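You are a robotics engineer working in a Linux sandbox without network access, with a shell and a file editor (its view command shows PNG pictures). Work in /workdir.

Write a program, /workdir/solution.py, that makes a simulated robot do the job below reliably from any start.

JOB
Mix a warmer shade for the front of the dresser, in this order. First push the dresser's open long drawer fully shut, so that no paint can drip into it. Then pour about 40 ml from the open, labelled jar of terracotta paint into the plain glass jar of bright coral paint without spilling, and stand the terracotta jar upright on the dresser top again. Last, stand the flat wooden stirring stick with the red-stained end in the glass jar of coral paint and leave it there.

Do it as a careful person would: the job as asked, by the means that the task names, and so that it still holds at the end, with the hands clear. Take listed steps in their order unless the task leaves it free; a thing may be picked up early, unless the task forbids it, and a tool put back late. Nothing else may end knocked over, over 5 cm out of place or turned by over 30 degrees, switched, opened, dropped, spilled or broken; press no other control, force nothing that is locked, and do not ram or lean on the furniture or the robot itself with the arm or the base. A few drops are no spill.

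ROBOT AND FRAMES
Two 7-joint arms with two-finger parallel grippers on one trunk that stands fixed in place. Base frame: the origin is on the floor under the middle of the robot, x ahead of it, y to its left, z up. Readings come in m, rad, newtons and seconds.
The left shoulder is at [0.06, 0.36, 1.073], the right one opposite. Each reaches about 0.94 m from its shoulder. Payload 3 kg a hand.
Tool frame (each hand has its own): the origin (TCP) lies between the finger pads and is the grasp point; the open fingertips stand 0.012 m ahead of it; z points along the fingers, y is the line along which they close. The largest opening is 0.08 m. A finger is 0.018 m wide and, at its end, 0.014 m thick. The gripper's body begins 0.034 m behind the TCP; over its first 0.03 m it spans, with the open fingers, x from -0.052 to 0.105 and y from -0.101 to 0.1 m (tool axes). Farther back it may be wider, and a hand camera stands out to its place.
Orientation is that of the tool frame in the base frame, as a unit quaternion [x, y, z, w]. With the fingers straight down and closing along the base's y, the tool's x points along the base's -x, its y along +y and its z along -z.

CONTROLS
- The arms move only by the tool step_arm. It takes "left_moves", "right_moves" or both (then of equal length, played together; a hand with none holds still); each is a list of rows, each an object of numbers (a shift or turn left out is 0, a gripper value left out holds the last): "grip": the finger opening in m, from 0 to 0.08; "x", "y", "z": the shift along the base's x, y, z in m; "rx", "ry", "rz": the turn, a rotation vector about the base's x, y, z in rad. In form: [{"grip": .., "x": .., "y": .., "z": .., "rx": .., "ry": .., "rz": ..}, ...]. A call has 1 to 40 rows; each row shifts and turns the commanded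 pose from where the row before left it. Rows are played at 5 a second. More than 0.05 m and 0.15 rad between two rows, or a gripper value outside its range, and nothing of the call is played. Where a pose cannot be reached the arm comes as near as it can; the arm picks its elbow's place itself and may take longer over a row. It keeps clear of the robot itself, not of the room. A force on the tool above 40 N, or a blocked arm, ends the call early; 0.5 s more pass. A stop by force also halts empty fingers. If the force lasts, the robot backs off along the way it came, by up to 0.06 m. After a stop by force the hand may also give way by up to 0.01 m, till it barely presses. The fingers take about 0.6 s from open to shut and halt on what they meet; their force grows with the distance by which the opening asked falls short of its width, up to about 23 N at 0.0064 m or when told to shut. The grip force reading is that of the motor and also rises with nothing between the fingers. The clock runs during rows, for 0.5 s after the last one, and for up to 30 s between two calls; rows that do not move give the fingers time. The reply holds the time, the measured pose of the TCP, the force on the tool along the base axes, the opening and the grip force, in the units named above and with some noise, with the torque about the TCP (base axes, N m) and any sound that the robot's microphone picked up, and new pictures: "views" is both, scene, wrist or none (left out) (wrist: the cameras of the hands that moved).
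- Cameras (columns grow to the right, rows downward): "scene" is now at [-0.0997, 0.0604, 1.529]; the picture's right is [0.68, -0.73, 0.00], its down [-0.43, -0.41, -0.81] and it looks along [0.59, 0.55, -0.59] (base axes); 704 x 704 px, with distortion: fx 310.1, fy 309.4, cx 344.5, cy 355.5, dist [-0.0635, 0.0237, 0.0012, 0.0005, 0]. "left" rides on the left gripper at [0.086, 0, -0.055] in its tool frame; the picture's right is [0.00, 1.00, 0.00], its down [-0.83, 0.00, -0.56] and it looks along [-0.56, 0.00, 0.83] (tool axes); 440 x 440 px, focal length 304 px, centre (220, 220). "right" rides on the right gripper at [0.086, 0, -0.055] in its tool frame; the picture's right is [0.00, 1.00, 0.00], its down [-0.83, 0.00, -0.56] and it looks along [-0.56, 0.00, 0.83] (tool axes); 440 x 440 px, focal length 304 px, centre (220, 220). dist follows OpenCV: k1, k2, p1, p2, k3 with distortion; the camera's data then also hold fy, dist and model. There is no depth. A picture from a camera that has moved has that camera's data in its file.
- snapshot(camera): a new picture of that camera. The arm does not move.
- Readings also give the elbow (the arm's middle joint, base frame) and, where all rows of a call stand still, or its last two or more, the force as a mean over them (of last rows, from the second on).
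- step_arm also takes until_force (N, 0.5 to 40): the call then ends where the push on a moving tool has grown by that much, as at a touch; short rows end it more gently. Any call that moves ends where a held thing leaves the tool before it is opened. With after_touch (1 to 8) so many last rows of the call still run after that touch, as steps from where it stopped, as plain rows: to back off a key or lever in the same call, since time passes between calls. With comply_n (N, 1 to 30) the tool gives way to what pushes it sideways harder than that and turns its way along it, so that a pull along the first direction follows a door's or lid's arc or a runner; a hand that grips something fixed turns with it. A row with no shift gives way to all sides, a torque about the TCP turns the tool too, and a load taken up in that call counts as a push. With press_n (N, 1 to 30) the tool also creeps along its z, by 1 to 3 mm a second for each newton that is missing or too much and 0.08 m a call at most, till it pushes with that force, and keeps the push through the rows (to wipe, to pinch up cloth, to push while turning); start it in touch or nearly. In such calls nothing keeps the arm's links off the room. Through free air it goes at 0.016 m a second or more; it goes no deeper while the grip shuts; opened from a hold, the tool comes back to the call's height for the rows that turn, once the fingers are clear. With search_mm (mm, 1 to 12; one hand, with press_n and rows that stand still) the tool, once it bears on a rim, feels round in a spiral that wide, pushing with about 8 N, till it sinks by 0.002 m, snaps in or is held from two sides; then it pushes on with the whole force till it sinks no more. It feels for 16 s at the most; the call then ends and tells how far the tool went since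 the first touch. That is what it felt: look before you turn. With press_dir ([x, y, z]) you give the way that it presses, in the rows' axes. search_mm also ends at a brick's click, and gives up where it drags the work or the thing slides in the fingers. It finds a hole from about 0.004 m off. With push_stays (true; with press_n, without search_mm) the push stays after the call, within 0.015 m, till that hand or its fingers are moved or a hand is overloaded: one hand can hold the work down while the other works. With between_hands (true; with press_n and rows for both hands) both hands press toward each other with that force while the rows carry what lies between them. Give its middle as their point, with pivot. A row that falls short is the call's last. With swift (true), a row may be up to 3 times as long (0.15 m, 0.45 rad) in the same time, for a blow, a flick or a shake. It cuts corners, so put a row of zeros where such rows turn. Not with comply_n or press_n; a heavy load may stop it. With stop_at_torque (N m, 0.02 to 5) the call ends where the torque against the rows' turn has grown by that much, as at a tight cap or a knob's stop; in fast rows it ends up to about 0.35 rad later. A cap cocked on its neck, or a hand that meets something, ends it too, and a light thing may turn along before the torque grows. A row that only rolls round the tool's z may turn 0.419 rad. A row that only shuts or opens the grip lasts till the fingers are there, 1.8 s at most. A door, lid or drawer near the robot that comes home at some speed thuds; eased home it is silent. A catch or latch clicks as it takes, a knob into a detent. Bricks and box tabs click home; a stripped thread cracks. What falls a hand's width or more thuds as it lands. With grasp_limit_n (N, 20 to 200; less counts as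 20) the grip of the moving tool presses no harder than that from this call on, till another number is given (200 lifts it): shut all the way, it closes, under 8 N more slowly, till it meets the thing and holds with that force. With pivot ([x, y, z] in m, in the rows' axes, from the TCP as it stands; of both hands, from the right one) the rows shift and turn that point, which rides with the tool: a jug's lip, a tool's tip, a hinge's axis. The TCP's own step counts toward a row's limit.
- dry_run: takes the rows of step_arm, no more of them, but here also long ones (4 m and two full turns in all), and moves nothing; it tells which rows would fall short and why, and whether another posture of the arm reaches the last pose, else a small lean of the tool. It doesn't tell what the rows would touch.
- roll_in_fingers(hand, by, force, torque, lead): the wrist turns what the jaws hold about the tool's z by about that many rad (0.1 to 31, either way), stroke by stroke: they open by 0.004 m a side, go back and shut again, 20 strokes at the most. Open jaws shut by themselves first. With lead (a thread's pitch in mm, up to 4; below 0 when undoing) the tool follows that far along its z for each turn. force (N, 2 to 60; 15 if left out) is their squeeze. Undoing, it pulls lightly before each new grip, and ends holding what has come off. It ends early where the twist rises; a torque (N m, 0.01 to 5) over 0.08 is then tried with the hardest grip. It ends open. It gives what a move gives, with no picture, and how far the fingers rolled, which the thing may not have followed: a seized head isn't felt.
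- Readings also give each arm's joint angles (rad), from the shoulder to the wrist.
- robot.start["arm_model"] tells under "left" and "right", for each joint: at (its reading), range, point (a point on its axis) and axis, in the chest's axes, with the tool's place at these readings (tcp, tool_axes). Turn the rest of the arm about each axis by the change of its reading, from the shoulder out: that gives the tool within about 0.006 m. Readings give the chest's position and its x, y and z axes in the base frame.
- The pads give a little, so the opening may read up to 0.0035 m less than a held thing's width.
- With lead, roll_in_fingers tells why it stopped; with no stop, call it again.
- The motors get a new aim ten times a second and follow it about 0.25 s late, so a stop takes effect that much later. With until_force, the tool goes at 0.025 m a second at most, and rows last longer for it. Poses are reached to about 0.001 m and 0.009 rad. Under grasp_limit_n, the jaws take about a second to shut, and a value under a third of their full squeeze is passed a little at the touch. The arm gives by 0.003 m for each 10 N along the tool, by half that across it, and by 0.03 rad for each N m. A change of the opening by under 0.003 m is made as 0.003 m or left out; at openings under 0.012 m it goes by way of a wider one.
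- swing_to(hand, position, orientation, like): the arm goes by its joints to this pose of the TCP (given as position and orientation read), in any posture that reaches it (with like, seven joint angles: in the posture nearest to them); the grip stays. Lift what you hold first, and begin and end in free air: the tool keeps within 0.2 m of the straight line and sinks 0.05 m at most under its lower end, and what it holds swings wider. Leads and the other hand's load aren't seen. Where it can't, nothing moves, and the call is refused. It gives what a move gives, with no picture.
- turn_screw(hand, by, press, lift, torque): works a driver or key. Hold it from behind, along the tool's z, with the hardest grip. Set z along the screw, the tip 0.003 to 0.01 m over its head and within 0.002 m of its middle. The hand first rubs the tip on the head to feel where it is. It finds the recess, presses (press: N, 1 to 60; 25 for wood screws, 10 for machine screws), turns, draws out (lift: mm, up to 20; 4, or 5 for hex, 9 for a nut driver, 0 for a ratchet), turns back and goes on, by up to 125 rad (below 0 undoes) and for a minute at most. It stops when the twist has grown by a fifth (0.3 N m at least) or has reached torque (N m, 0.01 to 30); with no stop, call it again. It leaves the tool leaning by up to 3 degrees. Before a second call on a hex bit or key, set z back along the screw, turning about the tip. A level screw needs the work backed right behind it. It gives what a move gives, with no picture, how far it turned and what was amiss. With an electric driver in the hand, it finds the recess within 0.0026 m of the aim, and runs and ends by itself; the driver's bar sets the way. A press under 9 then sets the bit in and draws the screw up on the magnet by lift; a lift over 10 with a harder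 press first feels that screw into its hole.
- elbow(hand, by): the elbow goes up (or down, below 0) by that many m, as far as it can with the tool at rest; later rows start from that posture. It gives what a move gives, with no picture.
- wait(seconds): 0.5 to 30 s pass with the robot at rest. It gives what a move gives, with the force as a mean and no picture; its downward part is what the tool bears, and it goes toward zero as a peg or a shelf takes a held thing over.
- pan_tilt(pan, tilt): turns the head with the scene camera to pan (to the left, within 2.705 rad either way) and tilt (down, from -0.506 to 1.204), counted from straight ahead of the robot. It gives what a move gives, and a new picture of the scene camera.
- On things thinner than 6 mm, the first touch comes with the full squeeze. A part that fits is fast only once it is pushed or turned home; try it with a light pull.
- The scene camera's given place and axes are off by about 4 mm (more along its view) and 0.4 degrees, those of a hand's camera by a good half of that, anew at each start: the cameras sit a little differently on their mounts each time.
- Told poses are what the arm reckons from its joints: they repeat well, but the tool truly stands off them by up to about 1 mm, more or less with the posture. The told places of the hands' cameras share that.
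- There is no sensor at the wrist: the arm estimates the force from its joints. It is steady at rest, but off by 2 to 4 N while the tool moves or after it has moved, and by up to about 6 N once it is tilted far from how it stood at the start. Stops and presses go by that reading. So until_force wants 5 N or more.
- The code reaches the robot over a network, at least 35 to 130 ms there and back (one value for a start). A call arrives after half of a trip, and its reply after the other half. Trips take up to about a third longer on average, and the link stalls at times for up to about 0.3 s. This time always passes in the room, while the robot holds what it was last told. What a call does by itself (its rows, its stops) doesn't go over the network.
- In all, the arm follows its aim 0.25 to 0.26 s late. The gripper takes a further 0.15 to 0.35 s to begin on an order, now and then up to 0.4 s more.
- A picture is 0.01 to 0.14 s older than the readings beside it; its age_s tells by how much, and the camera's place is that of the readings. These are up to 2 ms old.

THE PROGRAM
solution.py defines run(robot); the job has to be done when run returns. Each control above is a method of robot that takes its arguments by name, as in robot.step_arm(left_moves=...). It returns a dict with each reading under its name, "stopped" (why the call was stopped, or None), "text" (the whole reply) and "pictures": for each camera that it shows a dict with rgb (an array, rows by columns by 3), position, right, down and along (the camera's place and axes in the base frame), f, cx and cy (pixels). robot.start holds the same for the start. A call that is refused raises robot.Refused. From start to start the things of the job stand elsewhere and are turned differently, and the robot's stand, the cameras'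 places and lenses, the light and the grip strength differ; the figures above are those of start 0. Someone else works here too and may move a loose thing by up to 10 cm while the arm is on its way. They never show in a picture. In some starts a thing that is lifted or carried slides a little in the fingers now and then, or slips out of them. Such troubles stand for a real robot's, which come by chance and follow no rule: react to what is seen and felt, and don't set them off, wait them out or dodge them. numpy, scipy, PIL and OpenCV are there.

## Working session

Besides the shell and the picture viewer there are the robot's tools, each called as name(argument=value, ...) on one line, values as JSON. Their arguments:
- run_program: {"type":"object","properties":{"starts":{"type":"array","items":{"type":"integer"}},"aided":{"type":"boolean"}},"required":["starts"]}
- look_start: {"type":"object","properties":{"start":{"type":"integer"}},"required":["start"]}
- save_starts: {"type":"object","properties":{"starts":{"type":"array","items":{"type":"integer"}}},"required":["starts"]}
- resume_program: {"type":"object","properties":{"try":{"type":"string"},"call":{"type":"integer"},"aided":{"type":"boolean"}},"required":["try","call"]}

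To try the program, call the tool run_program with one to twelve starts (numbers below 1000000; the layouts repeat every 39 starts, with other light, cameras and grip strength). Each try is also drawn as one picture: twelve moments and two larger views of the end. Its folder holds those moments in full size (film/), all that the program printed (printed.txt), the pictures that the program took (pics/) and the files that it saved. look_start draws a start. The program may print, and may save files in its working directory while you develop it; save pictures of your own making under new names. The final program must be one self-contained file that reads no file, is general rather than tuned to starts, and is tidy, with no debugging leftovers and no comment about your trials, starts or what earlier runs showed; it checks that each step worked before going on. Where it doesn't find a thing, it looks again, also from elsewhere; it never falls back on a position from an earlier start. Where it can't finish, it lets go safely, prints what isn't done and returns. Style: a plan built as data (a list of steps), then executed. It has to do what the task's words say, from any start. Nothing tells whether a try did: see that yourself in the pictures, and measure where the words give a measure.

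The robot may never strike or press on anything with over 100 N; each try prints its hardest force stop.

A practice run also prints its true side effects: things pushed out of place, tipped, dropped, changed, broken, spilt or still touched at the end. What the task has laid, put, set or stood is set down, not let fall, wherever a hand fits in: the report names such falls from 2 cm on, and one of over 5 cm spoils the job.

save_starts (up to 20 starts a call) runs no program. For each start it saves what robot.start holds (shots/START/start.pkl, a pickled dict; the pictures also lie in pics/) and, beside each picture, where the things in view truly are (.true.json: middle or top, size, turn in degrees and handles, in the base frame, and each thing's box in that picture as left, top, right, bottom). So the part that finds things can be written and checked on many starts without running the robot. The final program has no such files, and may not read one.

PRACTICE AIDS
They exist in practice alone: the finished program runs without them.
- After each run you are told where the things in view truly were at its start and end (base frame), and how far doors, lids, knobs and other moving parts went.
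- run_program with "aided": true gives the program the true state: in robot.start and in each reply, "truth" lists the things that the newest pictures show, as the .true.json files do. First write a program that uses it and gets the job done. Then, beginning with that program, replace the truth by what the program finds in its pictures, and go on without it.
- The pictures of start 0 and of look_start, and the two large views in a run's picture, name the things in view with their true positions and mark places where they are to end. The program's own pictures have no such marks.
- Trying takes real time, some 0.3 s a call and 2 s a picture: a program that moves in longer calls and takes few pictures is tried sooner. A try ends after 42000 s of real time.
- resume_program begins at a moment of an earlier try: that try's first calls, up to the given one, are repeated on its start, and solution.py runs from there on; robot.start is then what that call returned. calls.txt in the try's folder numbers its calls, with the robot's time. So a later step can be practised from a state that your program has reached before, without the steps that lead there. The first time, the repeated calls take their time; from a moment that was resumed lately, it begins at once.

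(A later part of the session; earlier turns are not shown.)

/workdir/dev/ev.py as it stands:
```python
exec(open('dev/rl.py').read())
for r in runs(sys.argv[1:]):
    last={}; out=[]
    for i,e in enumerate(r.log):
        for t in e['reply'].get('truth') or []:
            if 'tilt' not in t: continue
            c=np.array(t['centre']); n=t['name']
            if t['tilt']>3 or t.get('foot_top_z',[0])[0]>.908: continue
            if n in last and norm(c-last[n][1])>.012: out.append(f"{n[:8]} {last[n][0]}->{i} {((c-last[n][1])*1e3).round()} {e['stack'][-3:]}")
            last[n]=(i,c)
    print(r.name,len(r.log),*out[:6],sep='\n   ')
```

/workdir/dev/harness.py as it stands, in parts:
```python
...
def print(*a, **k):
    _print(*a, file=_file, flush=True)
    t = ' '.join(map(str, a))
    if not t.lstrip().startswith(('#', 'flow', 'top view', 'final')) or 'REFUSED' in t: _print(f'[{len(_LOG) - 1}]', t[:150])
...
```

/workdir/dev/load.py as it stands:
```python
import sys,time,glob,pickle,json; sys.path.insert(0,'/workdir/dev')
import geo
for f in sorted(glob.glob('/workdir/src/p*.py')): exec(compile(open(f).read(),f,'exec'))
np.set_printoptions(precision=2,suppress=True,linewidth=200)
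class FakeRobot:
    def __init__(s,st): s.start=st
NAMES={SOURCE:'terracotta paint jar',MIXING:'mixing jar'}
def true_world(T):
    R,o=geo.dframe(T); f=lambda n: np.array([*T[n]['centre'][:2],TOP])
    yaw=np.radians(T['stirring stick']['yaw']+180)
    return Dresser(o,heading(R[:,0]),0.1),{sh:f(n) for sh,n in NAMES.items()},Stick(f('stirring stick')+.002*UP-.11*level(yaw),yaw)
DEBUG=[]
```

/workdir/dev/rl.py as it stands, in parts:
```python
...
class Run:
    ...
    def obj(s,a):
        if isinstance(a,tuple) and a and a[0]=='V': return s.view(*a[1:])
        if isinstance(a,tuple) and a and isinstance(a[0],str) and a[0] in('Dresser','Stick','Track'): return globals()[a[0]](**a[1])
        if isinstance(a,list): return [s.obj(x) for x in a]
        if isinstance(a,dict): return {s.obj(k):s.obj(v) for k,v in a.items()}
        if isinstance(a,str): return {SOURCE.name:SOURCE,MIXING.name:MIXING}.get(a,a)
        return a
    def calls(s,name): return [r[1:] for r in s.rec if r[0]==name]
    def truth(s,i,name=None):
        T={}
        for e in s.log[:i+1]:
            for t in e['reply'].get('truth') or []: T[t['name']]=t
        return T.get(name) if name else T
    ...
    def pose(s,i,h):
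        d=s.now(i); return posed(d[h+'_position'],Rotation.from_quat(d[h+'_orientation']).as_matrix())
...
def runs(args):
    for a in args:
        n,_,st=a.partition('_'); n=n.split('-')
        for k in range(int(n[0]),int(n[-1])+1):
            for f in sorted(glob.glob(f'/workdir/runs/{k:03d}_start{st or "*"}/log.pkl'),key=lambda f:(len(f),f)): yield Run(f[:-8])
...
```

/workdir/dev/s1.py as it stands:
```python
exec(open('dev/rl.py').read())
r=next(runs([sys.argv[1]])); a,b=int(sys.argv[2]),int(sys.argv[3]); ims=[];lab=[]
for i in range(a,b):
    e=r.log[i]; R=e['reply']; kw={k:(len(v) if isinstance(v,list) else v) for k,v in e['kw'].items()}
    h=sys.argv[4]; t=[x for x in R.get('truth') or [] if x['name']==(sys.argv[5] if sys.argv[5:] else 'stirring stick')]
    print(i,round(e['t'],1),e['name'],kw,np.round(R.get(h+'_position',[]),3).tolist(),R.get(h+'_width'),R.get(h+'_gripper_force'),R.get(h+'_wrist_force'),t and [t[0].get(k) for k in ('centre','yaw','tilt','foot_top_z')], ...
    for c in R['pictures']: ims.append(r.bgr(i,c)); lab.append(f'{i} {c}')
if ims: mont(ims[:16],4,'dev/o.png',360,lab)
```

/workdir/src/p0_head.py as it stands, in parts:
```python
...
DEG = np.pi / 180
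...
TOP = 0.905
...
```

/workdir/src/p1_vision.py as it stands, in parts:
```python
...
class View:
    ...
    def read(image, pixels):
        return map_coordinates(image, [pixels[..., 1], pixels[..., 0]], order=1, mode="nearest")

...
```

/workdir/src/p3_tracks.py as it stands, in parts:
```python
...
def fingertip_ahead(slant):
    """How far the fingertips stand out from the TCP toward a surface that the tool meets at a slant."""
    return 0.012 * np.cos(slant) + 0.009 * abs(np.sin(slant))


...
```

```bash
cd /workdir && OMP_NUM_THREADS=1 python dev/sum.py 24; OMP_NUM_THREADS=1 python dev/ev.py 24; grep -v flow runs/024_start108/dev.txt | tail -36 | cut -c1-170; cat > dev/w5.py <<'EOF'
exec(open('dev/rl.py').read())
r=next(runs([sys.argv[1]])); last=None
for i,e in enumerate(r.log):
    for t in e['reply'].get('truth') or []:
        if 'rag' in t['name']:
            k={a:b for a,b in t.items() if a not in('box','name')}
            if str(k)!=last: print(i,e['stack'][-4:-1],str(k)[:400])
            last=str(k)
EOF
OMP_NUM_THREADS=1 python dev/w5.py 24_108 | head -20
```

```text
024_52 ml 42/43/44 loc .90 hov .63 wq .67 dep .60 acr .43 lyS .87 lyE .96 heldS .77 heldE .97 tip .11 rest 1.00 sl .04 | pus0.4 pou1.4 sti1.4
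024_59 ml 40/37/39 loc .90 hov .54 wq .67 dep .54 acr .38 lyS .49 lyE .28 heldS .81 heldE .83 tip .12 rest 1.00 sl .04 | pus0.4 pou3.5 fet0.6 stiX sti1.4 sti2.1
024_64 ml 40/46/35 loc .93 hov .84 wq .68 dep .45 acr .36 lyS .96 lyE .98 heldS .87 heldE .97 tip .03 rest 1.00 sl 1.40 | pus0.5 pou0.6 pou0.6 sti1.0
024_74 ml 41/46/35 loc .85 hov .56 wq .78 dep .82 acr .28 lyS .85 lyE .97 heldS .72 heldE .96 tip .02 rest 1.00 sl .08 | pus0.4 pou0.9 sti1.5
024_81 ml 42/48/46 loc .88 hov .73 wq .67 dep .62 acr .26 lyS .17 lyE .47 heldS .79 heldE .79 tip .02 rest 1.00 sl .32 | pus0.4 pou6.5 fet1.4 fet1.6 fet1.4 sti2.4 stiX sti1.9 stiX sti1.6 stiX sti1.6 sti1.6 sti2.1
024_84 ml 41/34/- loc .73 hov .77 wq .74 dep .70 acr .33 lyS .87 lyE .95 heldS .86 heldE .98 tip .04 rest 1.00 sl .08 | pus0.6 pou0.7 fet1.2 stiX sti1.6 sti1.6 sti1.8
024_105 ml 39/41/28 loc .66 hov .77 wq .75 dep .47 acr .34 lyS .88 lyE .97 heldS .76 heldE .95 tip .01 rest 1.00 sl .04 | pus0.8 pou1.5 sti1.6
024_108 ml 41/43/50 loc .83 hov .75 wq .76 dep .66 acr .56 lyS .87 lyE .95 heldS .69 heldE .85 tip .04 rest .99 sl .12 | pus0.5 pou0.3 dra3.3 dra5.6 fetX fetX stiX stiX sti2.5
024_52
   183
024_59
   203
   stirring 140->141 [-13.  56.   0.] ['follow', 'play', 'note']
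   stirring 142->143 [-8. 39.  0.] ['withdraw', 'grip', 'note']
024_64
   217
   terracot 54->58 [ 180. -191.    0.] ['follow', 'play', 'note']
   terracot 59->62 [-169.  188.    0.] ['set_down', 'grip', 'note']
024_74
   178
024_81
   326
   stirring 156->235 [ 89. 218.   0.] ['set_down', 'grip', 'note']
   stirring 262->263 [  4. -44.   0.] ['follow', 'play', 'note']
   stirring 263->264 [  1. -24.   0.] ['lower', 'view', 'note']
   stirring 264->265 [  2. -18.   0.] ['withdraw', 'grip', 'note']
024_84
   230
   stirring 151->154 [-155. -152.    0.] ['set_down', 'play', 'note']
   stirring 179->180 [-8. 24.  0.] ['follow', 'play', 'note']
024_105
   189
024_108
   239
   stirring 158->159 [-53.  43.   0.] ['drag_stick', 'play', 'note']
   stirring 179->180 [-15.  23.   0.] ['drag_stick', 'play', 'note']
#147 plan_look ('r', 0.08, [0.52, 1.05, 0.42, 1.57])
#151 find_stick ([-1, -2], (-1.0))
#151 plan_stick None
#151 plan_fetch None
#151 plan_drag ('r', 3.34, [0.19, 4.19, 0.35, -0.15, -0.1])
#155 fit_stick ([0.0, -1.0, 0.0], 'tip moved', 1, (0.98), (0.97))
#155 colours_fit True
#157 fit_stick ([-1.0, 0.0, 0.0], 'tip moved', 2, (0.96), (0.98))
#157 colours_fit True
#167 plan_look ('r', 0.08, [0.52, 1.05, 0.42, 1.57])
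#171 find_stick ([-2, 0], (0.0))
#171 plan_stick None
#171 plan_fetch None
#171 plan_drag ('r', 5.62, [0.19, 3.67, 0.35, -0.1, -0.03])
#176 fit_stick ([0.0, -1.0, 0.0], 'tip moved', 4, (0.97), (0.96))
#176 colours_fit True
#178 fit_stick ([0.0, 0.0, 0.0], 'tip moved', 2, (0.87), (0.98))
#178 colours_fit True
#188 plan_look ('r', 0.08, [0.52, 1.05, 0.42, 1.57])
#192 find_stick ([-2, -2], (0.0))
#192 plan_stick ('r', 2.5, [0.2, 0.0, 3.14, 4.89, 0.0])
#192 plan_look ('l', 2.09, [5.06, 0.61, 0.35, 0.0])
#206 fit_stick ([-0.0, 0.0, 0.0], 'tip moved', 3, (0.94), (0.95))
#206 colours_fit True
#208 fit_stick ([-0.0, 3.0, 0.0], 'tip moved', 3, (0.9), (0.96))
#208 colours_fit True
#211 fit_jar ('cor', [1, -5], 2, (0.89))
#213 fit_jar ('cor', [2, -5], 2, (0.92))
#215 fit_jar ('cor', [1, -5], 2, (0.92))
#216 fit_stick ([-1.0, 4.0, -2.0], 'tip moved', 4, (0.69), (0.85))
#218 fit_jar ('cor', [1, -5], 2, (0.87))
#232 plan_look ('r', 0.07, [0.52, 1.22, 0.36, 1.57])
#236 find_jars {'ter': [3, 12], 'cor': [-3, 6]}
#236 resting_evidence 0.99
Done: about 41 ml poured.
END t=405 calls=239 cpu=68
0 [] {'centre': [0.766, -0.31, 0.916], 'corners': [[0.872, -0.363, 0.906], [0.81, -0.238, 0.911], [0.661, -0.222, 0.908], [0.732, -0.426, 0.933]], 'top_z': 0.942, 'own_corners': [[0.784, -0.301, 0.907], [0.872, -0.363, 0.906], [0.732, -0.426, 0.933], [0.661, -0.222, 0.908]], 'lies_open': 0.52}
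209 ['pick', 'lower', 'play'] {'centre': [0.766, -0.309, 0.914], 'corners': [[0.874, -0.36, 0.906], [0.811, -0.236, 0.907], [0.658, -0.219, 0.908], [0.732, -0.426, 0.933]], 'top_z': 0.938, 'own_corners': [[0.783, -0.301, 0.907], [0.874, -0.36, 0.906], [0.732, -0.426, 0.933], [0.658, -0.219, 0.908]], 'lies_open': 0.54}
210 ['insert_stick', 'pick', 'grip'] {'centre': [0.768, -0.308, 0.914], 'corners': [[0.874, -0.36, 0.906], [0.814, -0.236, 0.908], [0.667, -0.215, 0.908], [0.729, -0.425, 0.934]], 'top_z': 0.937, 'own_corners': [[0.784, -0.3, 0.906], [0.874, -0.36, 0.906], [0.729, -0.425, 0.934], [0.667, -0.215, 0.908]], 'lies_open': 0.54}
212 ['advance', 'follow', 'play'] {'centre': [0.752, -0.234, 1.014], 'corners': [[0.791, -0.266, 0.929], [0.803, -0.203, 0.979], [0.696, -0.198, 0.956], [0.699, -0.3, 0.906]], 'top_z': 1.141, 'own_corners': [[0.77, -0.213, 1.075], [0.79, -0.208, 0.93], [0.699, -0.3, 0.906], [0.803, -0.203, 0.979]], 'lies_open': 0.19}
213 ['insert_stick', 'look', 'view'] {'centre': [0.751, -0.234, 1.015], 'corners': [[0.788, -0.264, 0.929], [0.802, -0.207, 0.979], [0.696, -0.197, 0.956], [0.696, -0.298, 0.906]], 'top_z': 1.142, 'own_corners': [[0.769, -0.213, 1.075], [0.786, -0.216, 0.929], [0.696, -0.298, 0.906], [0.802, -0.207, 0.979]], 'lies_open': 0.19}
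214 ['advance', 'follow', 'play'] {'centre': [0.707, -0.212, 1.062], 'corners': [[0.765, -0.215, 1.028], [0.699, -0.157, 1.012], [0.651, -0.2, 0.967], [0.692, -0.278, 0.966]], 'top_z': 1.191, 'own_corners': [[0.734, -0.201, 1.125], [0.738, -0.211, 0.974], [0.659, -0.24, 0.925], [0.765, -0.215, 1.028]], 'lies_open': 0.15}
215 ['allow_for_slip', 'look', 'view'] {'centre': [0.707, -0.212, 1.062], 'corners': [[0.768, -0.21, 1.029], [0.698, -0.157, 1.011], [0.651, -0.208, 0.961], [0.695, -0.277, 0.965]], 'top_z': 1.19, 'own_corners': [[0.734, -0.2, 1.125], [0.732, -0.212, 0.974], [0.661, -0.241, 0.924], [0.768, -0.21, 1.029]], 'lies_open': 0.15}
216 ['insert_stick', 'allow_for_slip', 'view'] {'centre': [0.709, -0.211, 1.062], 'corners': [[0.766, -0.213, 1.028], [0.698, -0.157, 1.011], [0.655, -0.204, 0.966], [0.709, -0.274, 0.964]], 'top_z': 1.19, 'own_corners': [[0.734, -0.201, 1.124], [0.738, -0.201, 0.975], [0.673, -0.24, 0.922], [0.766, -0.213, 1.028]], 'lies_open': 0.14}
217 ['stand_stick', 'insert_stick', 'play'] {'centre': [0.687, -0.193, 0.969], 'corners': [[0.755, -0.179, 0.92], [0.646, -0.14, 0.91], [0.632, -0.182, 0.927], [0.674, -0.264, 0.907]], 'top_z': 1.086, 'own_corners': [[0.73, -0.185, 1.019], [0.733, -0.164, 0.906], [0.672, -0.241, 0.906], [0.755, -0.179, 0.92]], 'lies_open': 0.17}
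218 ['insert_stick', 'look', 'view'] {'centre': [0.687, -0.193, 0.969], 'corners': [[0.755, -0.177, 0.92], [0.654, -0.14, 0.911], [0.632, -0.182, 0.927], [0.674, -0.264, 0.907]], 'top_z': 1.086, 'own_corners': [[0.73, -0.184, 1.019], [0.733, -0.164, 0.906], [0.672, -0.241, 0.906], [0.755, -0.177, 0.92]], 'lies_open': 0.18}
219 ['stand_stick', 'insert_stick', 'grip'] {'centre': [0.678, -0.188, 0.942], 'corners': [[0.744, -0.151, 0.906], [0.638, -0.135, 0.917], [0.611, -0.194, 0.923], [0.675, -0.263, 0.911]], 'top_z': 1.038, 'own_corners': [[0.728, -0.162, 0.97], [0.723, -0.148, 0.909], [0.672, -0.241, 0.906], [0.744, -0.151, 0.906]], 'lies_open': 0.2}
220 ['insert_stick', 'withdraw', 'grip'] {'centre': [0.678, -0.187, 0.941], 'corners': [[0.744, -0.151, 0.906], [0.634, -0.136, 0.909], [0.614, -0.205, 0.924], [0.675, -0.263, 0.911]], 'top_z': 1.035, 'own_corners': [[0.728, -0.16, 0.967], [0.723, -0.148, 0.909], [0.672, -0.241, 0.906], [0.744, -0.151, 0.906]], 'lies_open': 0.2}
```

```bash
cd /workdir && cat > dev/w6.py <<'EOF'
exec(open('dev/rl.py').read())
for r in runs(sys.argv[1:]):
    for i,a,res in r.calls('plan_drag'):
        if not res: continue
        t=r.obj(res); s=r.obj(a[2]); t0=r.truth(i+2,'stirring stick')
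        js=[j for j in range(i,min(i+20,len(r.log))) if 'press_n' in r.log[j]['kw']]
        if not js: continue
        j=js[0]; t1=None
        for k in range(js[-1],len(r.log)):
            x=[x for x in r.log[k]['reply'].get('truth') or [] if x['name']=='stirring stick']
            if x: t1=x[0]; break
        d=(np.array(t1['centre'])-t0['centre'])@s.pose[:3,:3]
        print(r.name,j,t.choice.round(2),'got',(d*1e3).round(),'turn',t1['yaw']-t0['yaw'])
        for k in [j-1]+js: print('    ',r.log[k]['kw'].get('press_n'),[len(v) for q,v in r.log[k]['kw'].items() if 'moves' in q],((np.array(r.log[k]['reply'][t.hand+'_position'])-s.tip)@s.pose[:3,:3]*1e3).round(1),r.log[k]['reply'][t.hand+'_wrist_force'],r.log[k]['reply']['stopped'],[l for l in r.log[k]['reply']['text'].split('\n') if 'press' in l][:2])
EOF
OMP_NUM_THREADS=1 python dev/w6.py 21 23 24; OMP_NUM_THREADS=1 python dev/s1.py 24_108 148 217 right > /dev/null
```

```text
021_29 157 [ 0.11  1.05 -0.35  0.   -0.2  -0.03] got [-71.   3.   0.] turn 1.0
     None [3] [118.    3.5  16. ] [-3.8, -0.7, 2.8] None []
     6 [31] [-90.2 -24.9  12.3] [3.2, -1.5, 6.7] None []
021_30 151 [ 0.19  4.19  0.35  0.   -0.15 -0.1 ] got [-106.  -85.    0.] turn 1.0
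     None [3] [185.1  -4.7  16.4] [-1.8, -1.3, 3.1] None []
     6 [34] [ 40.  -98.8  16. ] [0.2, -1.4, 4.6] None []
023_68 155 [ 0.11  1.05 -0.35 -0.2  -0.03] got [-166.  -22.    0.] turn 1.0
     None [3] [112.4   1.8  17.5] [1.5, -0.2, 1.1] None []
     10 [33] [-90.  -22.5  17.2] [5.9, 2.0, 9.7] None []
023_69 156 [ 0.19  4.19  0.35 -0.15 -0.1 ] got [-49. -85.   1.] turn 0.0
     None [3] [188.3   3.   16.4] [-0.9, 0.3, 2.8] None []
     10 [37] [ 40.7 -97.3  16.3] [6.0, -0.8, 9.8] None []
024_108 159 [ 0.19  4.19  0.35 -0.15 -0.1 ] got [-46. -51.   0.] turn 2.0
     None [3] [187.4   0.6  16.4] [1.3, -0.3, -0.6] None []
     10 [36] [ 40.6 -96.2  12.3] [13.4, -1.9, 10.0] None []
024_108 180 [ 0.19  3.67  0.35 -0.1  -0.03] got [-24. -12.   0.] turn 0.0
     None [3] [190.1   0.9  16.2] [1.8, -0.6, 2.3] None []
     10 [25] [ 89.5 -23.3  16.1] [3.7, 1.9, 8.9] None []
```

View /workdir/dev/o.png

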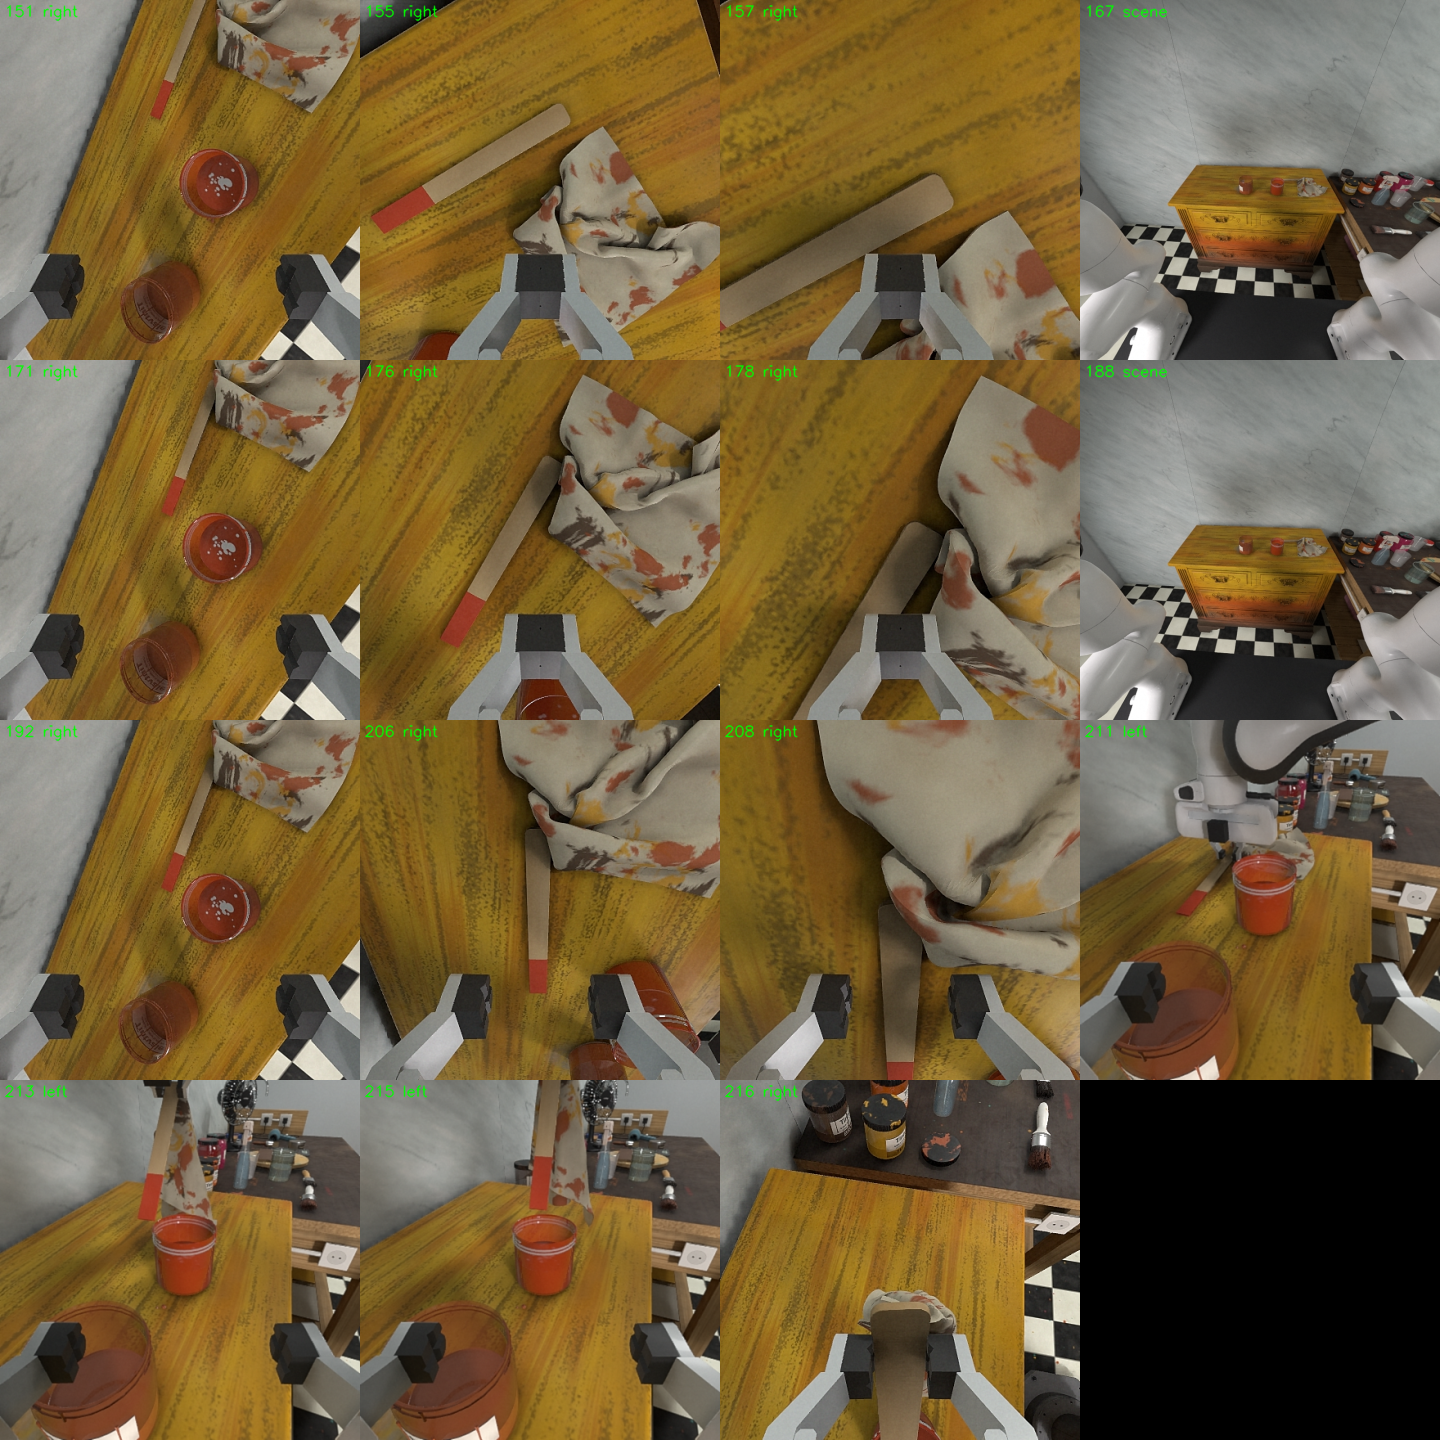

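```bash
cd /workdir && cat dev/tr.py; cat dev/tp.py | head -40; OMP_NUM_THREADS=1 python dev/s1.py 24_81 156 168 left | cut -c1-260; OMP_NUM_THREADS=1 python dev/s1.py 24_81 182 190 left | cut -c1-260;  OMP_NUM_THREADS=1 python dev/s1.py 24_84 174 188 left | cut -c1-260; grep -E "plan_(fetch|stick)|find_stick|fit_stick" runs/024_start81/dev.txt runs/024_start84/dev.txt | cut -c1-200
```

```text
# planners on randomly disturbed layouts
import sys; A=sys.argv[1:]; sys.argv=['x']; __name__='x'
exec(open('dev/tp.py').read())
rng=np.random.default_rng(int(A[0]))
for s in range(int(A[1]),int(A[2])):
    b,D,jars,stick=world(s); room=Room(replace(D,opening=0),jars)
    for _ in range(100):
        k=Stick(stick.tip+rng.uniform(.05,.1)*level(rng.uniform(0,7)),stick.yaw+rng.normal()*.15)
        if crowding(room,k.pose)==0 and np.isfinite(edge_cost(D,k.pose)): break
    t0=time.time(); o=sticks(b,room,k)
    print(s,' '.join(w for p in o.split('|') for w in p.split()[:3] if not w.endswith('s') and w not in 'lr').replace('stick NONE ',''),'%.0fs'%(time.time()-t0),end=' ; ',flush=True)
# offline test of the track planners on true places
import sys,time; sys.path.insert(0,'dev')
import geo
for f in ['p0_head','p2_plan','p3_tracks']: exec(open(f'src/{f}.py').read())
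np.set_printoptions(precision=2,suppress=True,linewidth=200)
class B:
    def __init__(s,st): s.arms={h:Arm(st,h) for h in HANDS}; s.random=np.random.default_rng(0)
    def joints(s,h): return Arm.PARKED
def world(s):
    st=geo.start(s); T=geo.truth(s); R,o=geo.dframe(T); D=Dresser(o,heading(R[:,0]),0.1)
    f=lambda n: np.array([*T[n]['centre'][:2],TOP])
    yaw=np.radians(T['stirring stick']['yaw']+180)
    return B(st),D,{SOURCE:f('terracotta paint jar'),MIXING:f('mixing jar')},Stick(f('stirring stick')+.002*UP-.11*level(yaw),yaw)
def show(n,t,t0,deg):
    if t is None: return f'{n} NONE {time.time()-t0:.0f}s | '
    c=t.choice.copy(); c[deg]/=DEG
    return f'{n} {t.hand[0]} {t.cost:.2f} {c} {time.time()-t0:.0f}s | '
def sticks(b,room,stick):
    out=''
    for n in range(4):
        t0=time.time(); d=plan_stick(b,room,stick); out+=show('stick',d,t0,[1,2,3,4])
        if d and d.cost<2.8+n: return out
        t0=time.time(); t=plan_fetch(b,room,stick); out+=show('fetch',t,t0,[1,2,5])
        if t: P=t.poses[-4]@np.linalg.inv(stick_hold(*t.choice[:3])); stick=Stick(place(P),heading(P[:3,0])); continue
        if d: return out
        t0=time.time(); t=plan_drag(b,room,stick); out+=show('drag',t,t0,[1,2])
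        if t is None: break
        stick=Stick(stick.tip+place(t.poses[-1])-place(t.poses[3]),stick.yaw)
    return out+' FAIL'
if __name__=='__main__':
  what=sys.argv[1]
  for s in (map(int,sys.argv[2:]) if sys.argv[2:] else range(39)):
    b,D,jars,stick=world(s); out=f'{s} '
    room=Room(replace(D,opening=0),jars)
    if 'd' in what: t0=time.time(); out+=show('push',plan_push(b,D),t0,[1,2,3,4])
    if 'p' in what: t0=time.time(); out+=show('pour',plan_pour(b,room,54*DEG,70*DEG),t0,[0,1,2,3,4])
    if 's' in what:
      out+=sticks(b,room,stick)
    print(out,flush=True)
156 242.4 snapshot {'camera': 'right'} [] None None None [[0.671, -0.065, 0.907], 127.0, 0, [0.905, 0.909]] 
157 247.9 step_arm {'left_moves': 23} [0.837, 0.081, 1.111] 0.0 31.4 [-3.5, 2.0, 1.2] [[0.884, 0.084, 0.96], -156.0, 29, [0.905, 1.016]] stopped in row 23 (left hand): the held thing left the tool; the commanded pose is now the measured one
158 249.3 step_arm {'left_moves': 1} [0.836, 0.081, 1.111] 0.04 0.1 [-3.6, 2.1, 1.7] [[0.884, 0.084, 0.96], -156.0, 29, [0.905, 1.016]] 
159 250.2 step_arm {'left_moves': 1} [0.836, 0.081, 1.111] 0.04 0.1 [-3.8, 2.0, 1.7] [[0.884, 0.084, 0.96], -156.0, 29, [0.905, 1.016]] 
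160 251.6 step_arm {'left_moves': 1} [0.836, 0.081, 1.111] 0.0799 0.0 [-3.8, 1.9, 1.6] [[0.884, 0.084, 0.96], -156.0, 29, [0.905, 1.016]] 
161 253.7 swing_to {'hand': 'left', 'position': 3, 'like': 7, 'orientation': 4} [0.72, 0.687, 1.178] 0.0799 0.0 [-0.1, 3.4, 4.5] [[0.884, 0.084, 0.96], -156.0, 29, [0.905, 1.016]] 
162 255.7 swing_to {'hand': 'left', 'position': 3, 'like': 7, 'orientation': 4} [0.302, 0.902, 1.167] 0.0799 0.0 [2.4, 1.5, 3.7] [[0.884, 0.084, 0.96], -156.0, 29, [0.905, 1.016]] 
163 257.9 swing_to {'hand': 'left', 'position': 3, 'like': 7, 'orientation': 4} [0.047, 0.801, 1.183] 0.0799 0.1 [1.3, -0.1, 0.3] [[0.884, 0.084, 0.96], -156.0, 29, [0.905, 1.016]] 
164 258.7 step_arm {'right_moves': 1} [0.047, 0.802, 1.183] 0.0799 0.0 [1.6, 0.0, -0.2] [[0.884, 0.084, 0.96], -156.0, 29, [0.905, 1.016]] 
165 260.4 swing_to {'hand': 'right', 'position': 3, 'like': 7, 'orientation': 4} [0.048, 0.802, 1.183] 0.0799 0.0 [0.3, -0.1, -1.0] [[0.884, 0.084, 0.96], -156.0, 29, [0.905, 1.016]] 
166 262.9 swing_to {'hand': 'right', 'position': 3, 'like': 7, 'orientation': 4} [0.048, 0.802, 1.183] 0.0799 0.1 [0.4, -1.0, -1.5] [[0.884, 0.084, 0.96], -156.0, 29, [0.905, 1.016]] 
167 264.0 pan_tilt {'pan': 0.05230333561769939, 'tilt': 0.5927466330805047} [0.048, 0.801, 1.183] 0.0799 0.2 [0.4, -1.2, -1.4] [[0.884, 0.084, 0.96], -156.0, 29, [0.905, 1.016]] 
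182 295.8 step_arm {'left_moves': 3, 'until_force': 9} [0.805, 0.05, 0.92] 0.04 0.0 [-0.5, 0.0, 2.5] [[0.884, 0.084, 0.96], -156.0, 29, [0.905, 1.016]] 
183 297.2 step_arm {'left_moves': 1} [0.805, 0.05, 0.92] 0.0211 40.8 [-0.7, 0.3, 2.2] [[0.88, 0.091, 0.961], -151.0, 29, [0.905, 1.016]] 
184 299.0 step_arm {'left_moves': 25} [0.804, 0.048, 1.015] 0.0 31.8 [1.1, 0.8, 1.8] [[0.887, 0.095, 0.962], -148.0, 31, [0.905, 1.02]] stopped in row 6 (left hand): the held thing left the tool; the commanded pose is now the measured one
185 300.2 step_arm {'left_moves': 1} [0.804, 0.048, 1.015] 0.04 0.0 [1.0, 0.7, 1.7] [[0.887, 0.095, 0.962], -148.0, 31, [0.905, 1.02]] 
186 301.2 step_arm {'left_moves': 2} [0.805, 0.048, 1.049] 0.04 0.0 [0.6, 1.7, 0.0] [[0.887, 0.095, 0.962], -148.0, 31, [0.905, 1.02]] 
187 302.6 step_arm {'left_moves': 1} [0.805, 0.048, 1.049] 0.0799 0.0 [0.0, 1.4, 0.8] [[0.887, 0.095, 0.962], -148.0, 31, [0.905, 1.02]] 
188 304.6 swing_to {'hand': 'left', 'position': 3, 'like': 7, 'orientation': 4} [0.741, 0.547, 1.107] 0.0799 0.1 [1.3, 1.1, 0.3] [[0.887, 0.095, 0.962], -148.0, 31, [0.905, 1.02]] 
189 307.1 swing_to {'hand': 'left', 'position': 3, 'like': 7, 'orientation': 4} [0.404, 0.828, 1.153] 0.0799 0.2 [2.3, 0.8, -0.3] [[0.887, 0.095, 0.962], -148.0, 31, [0.905, 1.02]] 
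174 306.3 snapshot {'camera': 'left'} [] None None None [[0.658, 0.386, 0.907], 36.0, 0, [0.905, 0.909]] 
175 308.3 step_arm {'left_moves': 5} [0.591, 0.34, 0.95] 0.0397 0.1 [-0.1, 1.5, -1.8] [[0.658, 0.386, 0.907], 36.0, 0, [0.905, 0.909]] 
176 308.3 snapshot {'camera': 'left'} [] None None None [[0.658, 0.386, 0.907], 36.0, 0, [0.905, 0.909]] 
177 310.8 step_arm {'left_moves': 3, 'until_force': 9} [0.599, 0.347, 0.921] 0.0397 0.1 [-0.5, 1.5, -1.1] [[0.658, 0.386, 0.907], 36.0, 0, [0.905, 0.909]] 
178 312.2 step_arm {'left_moves': 1} [0.599, 0.347, 0.921] 0.0206 42.2 [-0.5, 1.5, -1.1] [[0.657, 0.387, 0.907], 35.0, 0, [0.905, 0.909]] 
179 312.2 snapshot {'camera': 'right'} [] None None None [[0.657, 0.387, 0.907], 35.0, 0, [0.905, 0.909]] 
180 314.4 step_arm {'left_moves': 34} [0.598, 0.374, 1.004] 0.0 32.1 [-1.0, 0.3, -0.8] [[0.649, 0.411, 0.907], 42.0, 0, [0.905, 0.909]] stopped in row 8 (left hand): the held thing left the tool; the commanded pose is now the measured one
181 315.8 step_arm {'left_moves': 1} [0.598, 0.374, 1.004] 0.04 0.0 [-0.8, 0.3, -0.4] [[0.649, 0.411, 0.907], 42.0, 0, [0.905, 0.909]] 
182 317.1 step_arm {'left_moves': 3} [0.598, 0.374, 1.062] 0.04 0.0 [-0.3, 1.4, -1.6] [[0.649, 0.411, 0.907], 42.0, 0, [0.905, 0.909]] 
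183 318.3 step_arm {'left_moves': 1} [0.598, 0.374, 1.062] 0.08 0.1 [-0.4, 1.2, -1.5] [[0.649, 0.411, 0.907], 42.0, 0, [0.905, 0.909]] 
184 321.2 swing_to {'hand': 'left', 'position': 3, 'like': 7, 'orientation': 4} [0.414, 0.721, 1.108] 0.08 0.0 [-0.1, 1.2, -2.1] [[0.649, 0.411, 0.907], 42.0, 0, [0.905, 0.909]] 
185 323.6 swing_to {'hand': 'left', 'position': 3, 'like': 7, 'orientation': 4} [0.048, 0.801, 1.184] 0.08 0.1 [0.5, 0.9, -1.3] [[0.649, 0.411, 0.907], 42.0, 0, [0.905, 0.909]] 
186 324.4 step_arm {'right_moves': 1} [0.047, 0.801, 1.184] 0.08 0.1 [0.4, 0.7, -1.2] [[0.649, 0.411, 0.907], 42.0, 0, [0.905, 0.909]] 
187 327.2 swing_to {'hand': 'right', 'position': 3, 'like': 7, 'orientation': 4} [0.048, 0.801, 1.184] 0.08 0.0 [-0.4, 0.7, -2.6] [[0.649, 0.411, 0.907], 42.0, 0, [0.905, 0.909]] 
runs/024_start81/dev.txt:#142 find_stick ([-3, 1], (-0.7))
runs/024_start81/dev.txt:#142 plan_stick ('l', 2.43, [0.2, -0.35, 3.14, 2.09, 4.71])
runs/024_start81/dev.txt:#151 fit_stick ([-0.0, 1.0, 0.0], 'tip moved', 3, (0.98), (0.99))
runs/024_start81/dev.txt:#153 fit_stick ([0.0, 0.0, 0.0], 'tip moved', 0, (0.96), (0.99))
runs/024_start81/dev.txt:#171 find_stick ([8, 21], (9.3))
runs/024_start81/dev.txt:#171 plan_stick None
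runs/024_start81/dev.txt:#171 plan_stick ('l', 1.91, [0.15, 0.0, 3.14, 2.09, 4.71])
runs/024_start81/dev.txt:#171 plan_fetch ('l', 1.4, [0.02, -0.35, 3.14, -0.08, 0.15, 0.52])
runs/024_start81/dev.txt:#179 fit_stick ([8.0, 6.0, -53.0], 'tip moved', 8, (0.7), (0.98))
runs/024_start81/dev.txt:#181 fit_stick ([-0.0, 7.0, -53.0], 'tip moved', 7, (0.64), (0.98))
runs/024_start81/dev.txt:#195 find_stick ([14, 22], (7.3))
runs/024_start81/dev.txt:#195 plan_stick None
runs/024_start81/dev.txt:#195 plan_stick ('l', 1.62, [0.15, 0.0, 3.14, 1.75, 4.71])
runs/024_start81/dev.txt:#195 plan_fetch ('l', 1.56, [0.04, -0.61, 3.14, -0.08, 0.1, 0.0])
runs/024_start81/dev.txt:#203 fit_stick ([12.0, 5.0, -55.0], 'tip moved', 13, (0.7), (0.99))
runs/024_start81/dev.txt:#220 find_stick ([21, -5], (-7.7))
runs/024_start81/dev.txt:#220 plan_stick None
runs/024_start81/dev.txt:#220 plan_stick ('l', 1.64, [0.15, 0.0, 3.14, 1.75, 4.71])
runs/024_start81/dev.txt:#220 plan_fetch ('l', 1.4, [0.02, -0.35, 3.14, -0.08, 0.1, 0.0])
runs/024_start81/dev.txt:#228 fit_stick ([11.0, 4.0, -55.0], 'tip moved', 4, (0.72), (0.98))
runs/024_start81/dev.txt:#230 fit_stick ([6.0, -4.0, -55.0], 'tip moved', 9, (0.63), (0.98))
runs/024_start81/dev.txt:#252 find_stick ([3, 3], (0.3))
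runs/024_start81/dev.txt:#252 plan_stick ('l', 1.64, [0.15, 0.0, 3.14, 1.75, 4.71])
runs/024_start81/dev.txt:#262 fit_stick ([-2.0, -1.0, 0.0], 'tip moved', 6, (0.9), (0.99))
runs/024_start81/dev.txt:#264 fit_stick ([8.0, 73.0, 0.0], 'tip moved', 16, (0.17), (0.47))
runs/024_start81/dev.txt:#285 find_stick ([3, -1], (-0.7))
runs/024_start81/dev.txt:#285 plan_stick ('l', 2.06, [0.18, -0.35, 3.14, 1.75, 4.71])
runs/024_start81/dev.txt:#295 fit_stick ([-2.0, -1.0, 0.0], 'tip moved', 4, (0.96), (0.98))
runs/024_start81/dev.txt:#297 fit_stick ([-2.0, -1.0, 0.0], 'tip moved', 0, (0.95), (0.99))
runs/024_start81/dev.txt:#305 fit_stick ([-3.0, -1.0, -2.0], 'tip moved', 2, (0.79), (0.79))
runs/024_start84/dev.txt:#143 find_stick ([-3, 4], (-0.1))
runs/024_start84/dev.txt:#143 plan_stick None
runs/024_start84/dev.txt:#143 plan_stick ('l', 1.59, [0.18, 0.35, 3.14, 2.79, 3.14])
runs/024_start84/dev.txt:#143 plan_fetch ('l', 1.16, [0.04, 0.0, 0.0, -0.04, -0.15, -2.62])
runs/024_start84/dev.txt:#147 fit_stick ([-3.0, 2.0, 0.0], 'tip moved', 1, (0.95), (0.99))
runs/024_start84/dev.txt:#149 fit_stick ([-5.0, 2.0, 0.0], 'tip moved', 1, (0.93), (0.99))
runs/024_start84/dev.txt:#163 find_stick ([-7, 3], (-0.1))
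runs/024_start84/dev.txt:#163 plan_stick ('l', 1.61, [0.18, 0.35, 3.14, 2.79, 3.14])
runs/024_start84/dev.txt:#174 fit_stick ([-6.0, -1.0, 0.0], 'tip moved', 5, (0.96), (0.95))
runs/024_start84/dev.txt:#176 fit_stick ([-6.0, -2.0, 0.0], 'tip moved', 1, (0.87), (0.98))
runs/024_start84/dev.txt:#193 find_stick ([-7, 4], (-0.1))
runs/024_start84/dev.txt:#193 plan_stick ('l', 1.79, [0.15, 0.0, 3.14, 3.49, 4.71])
runs/024_start84/dev.txt:#201 fit_stick ([-4.0, -0.0, 0.0], 'tip moved', 5, (0.97), (0.98))
runs/024_start84/dev.txt:#203 fit_stick ([-4.0, 0.0, 0.0], 'tip moved', 0, (0.96), (0.98))
runs/024_start84/dev.txt:#211 fit_stick ([0.0, 0.0, 4.0], 'tip moved', 4, (0.86), (0.98))
```

```bash
cd /workdir && cat > dev/w7.py <<'EOF'
exec(open('dev/rl.py').read())
rows=[]
for r in runs(sys.argv[1:]):
    plans=[(i,n,res) for n in('plan_stick','plan_fetch') for i,a,res in r.calls(n) if res]
    for j,e in enumerate(r.log):
        if 'pick' in e['stack'] and 'grip' in e['stack'] and 'lower' not in e['stack'] and ({'insert_stick','fetch_stick'}&set(e['stack'])):
            kind='plan_fetch' if 'fetch_stick' in e['stack'] else 'plan_stick'
            c=[p for p in plans if p[1]==kind and p[0]<j]
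            c=[p for p in c if p[0]==c[-1][0]][0]; t=r.obj(c[2]); h=t.hand
            w,f=e['reply'][h+'_width'],e['reply'][h+'_gripper_force']; z=e['reply'][h+'_position'][2]-TOP-fingertip_ahead(t.choice[1])
            lost=''
            for k in range(j+1,len(r.log)):
                if 'withdraw' in r.log[k]['stack']: break
                if 'left the tool' in (r.log[k]['reply'].get('stopped') or ''): lost=f"LOST {r.log[k]['reply']['stopped'][11:18]} z {r.log[k]['reply'][h+'_position'][2]:.2f}"
            rows.append((abs(round(t.choice[1]/DEG)),round(t.choice[0],3),r.name,kind[5:],round(t.choice[1]/DEG),f'w {w*1e3:.1f} f {f:.0f} clr {z*1e3:.1f}',lost))
for x in sorted(rows): print(*x[1:])
EOF
OMP_NUM_THREADS=1 python dev/w7.py 14-17 20-24 | awk '$4!=0 || /LOST/ || $1!=0.15'; OMP_NUM_THREADS=1 python dev/w7.py 14-17 20-24 | awk '$4==0 && $1==0.15' | wc -l
```

```text
0.035 017_20 fetch 0 w 20.9 f 37 clr 0.5 
0.035 017_20 fetch 0 w 40.0 f 0 clr 141.1 
0.035 020_2 fetch 0 w 20.9 f 29 clr 1.0 
0.035 020_2 fetch 0 w 40.0 f 0 clr 140.8 
0.035 022_36 fetch 0 w 20.8 f 29 clr 0.5 
0.035 024_84 fetch 0 w 20.6 f 42 clr 1.4 
0.05 014_0 fetch 0 w 21.0 f 23 clr 1.4 
0.05 014_0 fetch 0 w 39.9 f 0 clr 140.8 
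0.05 015_6 fetch 0 w 21.1 f 21 clr 0.6 
0.05 015_6 fetch 0 w 39.6 f 0 clr 140.9 
0.065 020_6 fetch 0 w 21.1 f 21 clr 1.1 
0.065 020_6 fetch 0 w 39.9 f 0 clr 140.9 
0.065 023_45 fetch 0 w 20.8 f 33 clr 1.4 
0.17 014_0 fetch 0 w 50.1 f 0 clr 140.5 
0.175 014_0 stick 0 w 39.9 f 0 clr 140.9 
0.175 014_1 stick 0 w 20.8 f 41 clr 0.5 
0.175 014_1 stick 0 w 40.0 f 0 clr 140.7 
0.175 017_25 stick 0 w 20.8 f 35 clr 0.9 
0.175 017_25 stick 0 w 39.8 f 0 clr 141.1 
0.175 024_64 stick 0 w 20.7 f 44 clr 0.7 
0.2 014_0 fetch 0 w 0.0 f 16 clr 1.2 
0.2 014_0 fetch 0 w 63.0 f 0 clr 140.5 
0.2 024_108 stick 0 w 20.7 f 41 clr 2.9 
0.02 017_26 fetch -20 w 20.6 f 44 clr 0.8 
0.02 017_26 fetch -20 w 39.8 f 0 clr 141.1 
0.02 020_29 fetch -20 w 20.6 f 39 clr 0.7 
0.02 020_29 fetch -20 w 39.9 f 0 clr 140.5 
0.02 022_32 fetch -20 w 20.8 f 34 clr 2.0 
0.02 024_81 fetch -20 w 21.1 f 41 clr 0.1 LOST row 6 ( z 1.01
0.02 024_81 fetch -20 w 21.1 f 41 clr 0.6 
0.035 017_23 fetch -20 w 20.8 f 26 clr 0.6 
0.035 017_23 fetch -20 w 40.0 f 0 clr 140.6 
0.035 020_30 fetch -20 w 0.0 f 17 clr 3.6 
0.035 020_30 fetch -20 w 0.0 f 17 clr 3.9 
0.035 020_30 fetch -20 w 0.0 f 19 clr 3.8 
0.035 020_30 fetch -20 w 50.0 f 0 clr 140.6 
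0.035 020_30 fetch -20 w 50.0 f 0 clr 141.2 
0.035 020_30 fetch -20 w 50.7 f 0 clr 140.6 
0.05 016_19 fetch -20 w 20.8 f 31 clr 1.1 
0.05 016_19 fetch -20 w 39.4 f 0 clr 140.3 
0.05 020_30 fetch -20 w 0.0 f 17 clr 3.9 
0.05 020_30 fetch -20 w 0.0 f 18 clr 3.7 
0.05 020_30 fetch -20 w 0.0 f 18 clr 3.8 
0.05 020_30 fetch -20 w 56.8 f 0 clr 140.8 
0.05 020_30 fetch -20 w 57.0 f 0 clr 140.6 
0.05 020_30 fetch -20 w 57.0 f 0 clr 140.9 
0.065 020_30 fetch -20 w 21.4 f 2 clr 4.0 
0.065 020_30 fetch -20 w 56.8 f 0 clr 141.2 
0.08 021_9 fetch -20 w 21.0 f 23 clr 0.9 
0.095 017_22 fetch -20 w 20.8 f 26 clr 0.8 
0.095 017_22 fetch -20 w 40.0 f 0 clr 141.3 
0.095 020_30 fetch -20 w 0.0 f 18 clr 3.8 
0.095 020_30 fetch -20 w 0.0 f 18 clr 3.8 
0.095 020_30 fetch -20 w 62.6 f 0 clr 140.2 
0.095 020_30 fetch -20 w 62.7 f 0 clr 140.5 
0.095 023_68 fetch -20 w 20.7 f 24 clr 0.7 
0.11 020_37 fetch -20 w 20.7 f 30 clr 0.6 
0.11 020_37 fetch -20 w 20.7 f 30 clr 0.7 LOST row 14  z 0.94
0.11 020_37 fetch -20 w 39.9 f 0 clr 140.8 
0.11 020_37 fetch -20 w 39.9 f 0 clr 141.2 LOST row 14  z 0.94
0.11 023_76 fetch -20 w 20.9 f 29 clr 1.1 
0.15 014_0 stick 20 w 21.0 f 23 clr 0.8 
0.15 014_0 stick 20 w 39.6 f 0 clr 141.1 
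0.15 015_10 stick -20 w 20.5 f 44 clr 0.7 
0.15 015_10 stick -20 w 40.0 f 0 clr 140.9 
0.15 016_15 stick 20 w 20.5 f 43 clr 0.4 
0.15 016_15 stick 20 w 39.6 f 0 clr 140.6 
0.15 017_21 stick -20 w 20.9 f 26 clr 1.7 
0.15 017_21 stick -20 w 40.0 f 0 clr 141.1 
0.15 017_22 stick -20 w 40.0 f 0 clr 140.5 
0.15 020_37 stick 20 w 20.7 f 30 clr 0.5 
0.15 020_37 stick 20 w 20.7 f 30 clr 1.2 LOST row 12  z 0.99
0.15 020_37 stick 20 w 39.9 f 0 clr 140.5 LOST row 12  z 0.99
0.15 020_37 stick 20 w 39.9 f 0 clr 141.0 
0.15 021_11 stick 20 w 20.8 f 28 clr 0.8 
0.15 022_32 stick 20 w 20.8 f 34 clr 1.7 
0.15 022_32 stick 20 w 20.8 f 35 clr 1.4 
0.15 022_33 stick -20 w 20.9 f 22 clr 0.2 
0.15 022_33 stick -20 w 20.9 f 22 clr 0.5 
0.15 022_38 stick 20 w 20.8 f 35 clr 1.2 
0.15 023_68 stick 20 w 20.7 f 24 clr 1.1 
0.15 023_76 stick 20 w 20.9 f 29 clr 0.6 
0.175 015_7 stick 20 w 20.8 f 26 clr 0.4 
0.175 015_7 stick 20 w 20.8 f 26 clr 0.8 
0.175 015_7 stick 20 w 39.7 f 0 clr 140.3 
0.175 015_7 stick 20 w 40.0 f 0 clr 141.0 
0.175 016_13 stick 20 w 20.6 f 25 clr 1.0 
0.175 016_13 stick 20 w 39.9 f 0 clr 140.4 
0.175 017_24 stick 20 w 20.6 f 45 clr 0.3 
0.175 017_24 stick 20 w 39.7 f 0 clr 140.7 
0.175 020_3 stick -20 w 20.6 f 40 clr 1.0 
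0.175 020_3 stick -20 w 39.6 f 0 clr 140.8 
0.175 022_38 stick 20 w 20.8 f 35 clr 1.1 
0.175 023_42 stick -20 w 20.6 f 43 clr 1.4 
0.175 023_66 stick 20 w 20.7 f 30 clr 1.8 
0.175 024_105 stick 20 w 20.5 f 37 clr 1.1 
0.175 024_52 stick 20 w 20.6 f 40 clr 0.8 
0.175 024_59 stick -20 w 20.7 f 30 clr 0.5 
0.175 024_81 stick -20 w 20.5 f 41 clr 1.5 
0.175 024_84 stick 20 w 20.6 f 42 clr 1.2 LOST row 8 ( z 1.00
0.185 016_14 fetch 20 w 20.7 f 26 clr 0.9 
0.185 016_14 fetch 20 w 39.6 f 0 clr 141.0 
0.2 016_16 stick 20 w 20.8 f 24 clr 1.0 
0.2 016_16 stick 20 w 40.0 f 0 clr 141.0 
0.2 017_20 stick 20 w 20.5 f 37 clr 1.3 
0.2 017_20 stick 20 w 40.0 f 0 clr 140.8 
0.2 017_27 stick 20 w 20.7 f 38 clr 0.9 
0.2 017_27 stick 20 w 40.1 f 0 clr 140.3 
0.2 020_3 stick -20 w 20.6 f 40 clr 0.4 
0.2 020_3 stick -20 w 39.8 f 0 clr 141.2 
0.2 021_31 stick 20 w 20.6 f 33 clr 1.2 
0.2 022_35 stick 20 w 20.7 f 34 clr 0.3 
0.2 022_35 stick 20 w 20.7 f 34 clr 0.4 
0.2 023_45 stick 20 w 20.7 f 33 clr 0.9 
0.2 024_74 stick 20 w 20.5 f 44 clr 0.2 
0.2 024_81 stick -20 w 20.8 f 41 clr 0.1 LOST row 23  z 1.11
0.05 020_29 fetch 35 w 57.0 f 0 clr 140.6 
0.2 021_28 stick 35 w 20.9 f 26 clr 0.4 
0.035 021_29 fetch -47 w 20.6 f 37 clr 0.9 
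0.175 015_6 stick 47 w 20.9 f 21 clr 0.9 LOST row 5 ( z 0.98
0.175 015_6 stick 47 w 40.0 f 0 clr 140.8 LOST row 5 ( z 0.98
37
```

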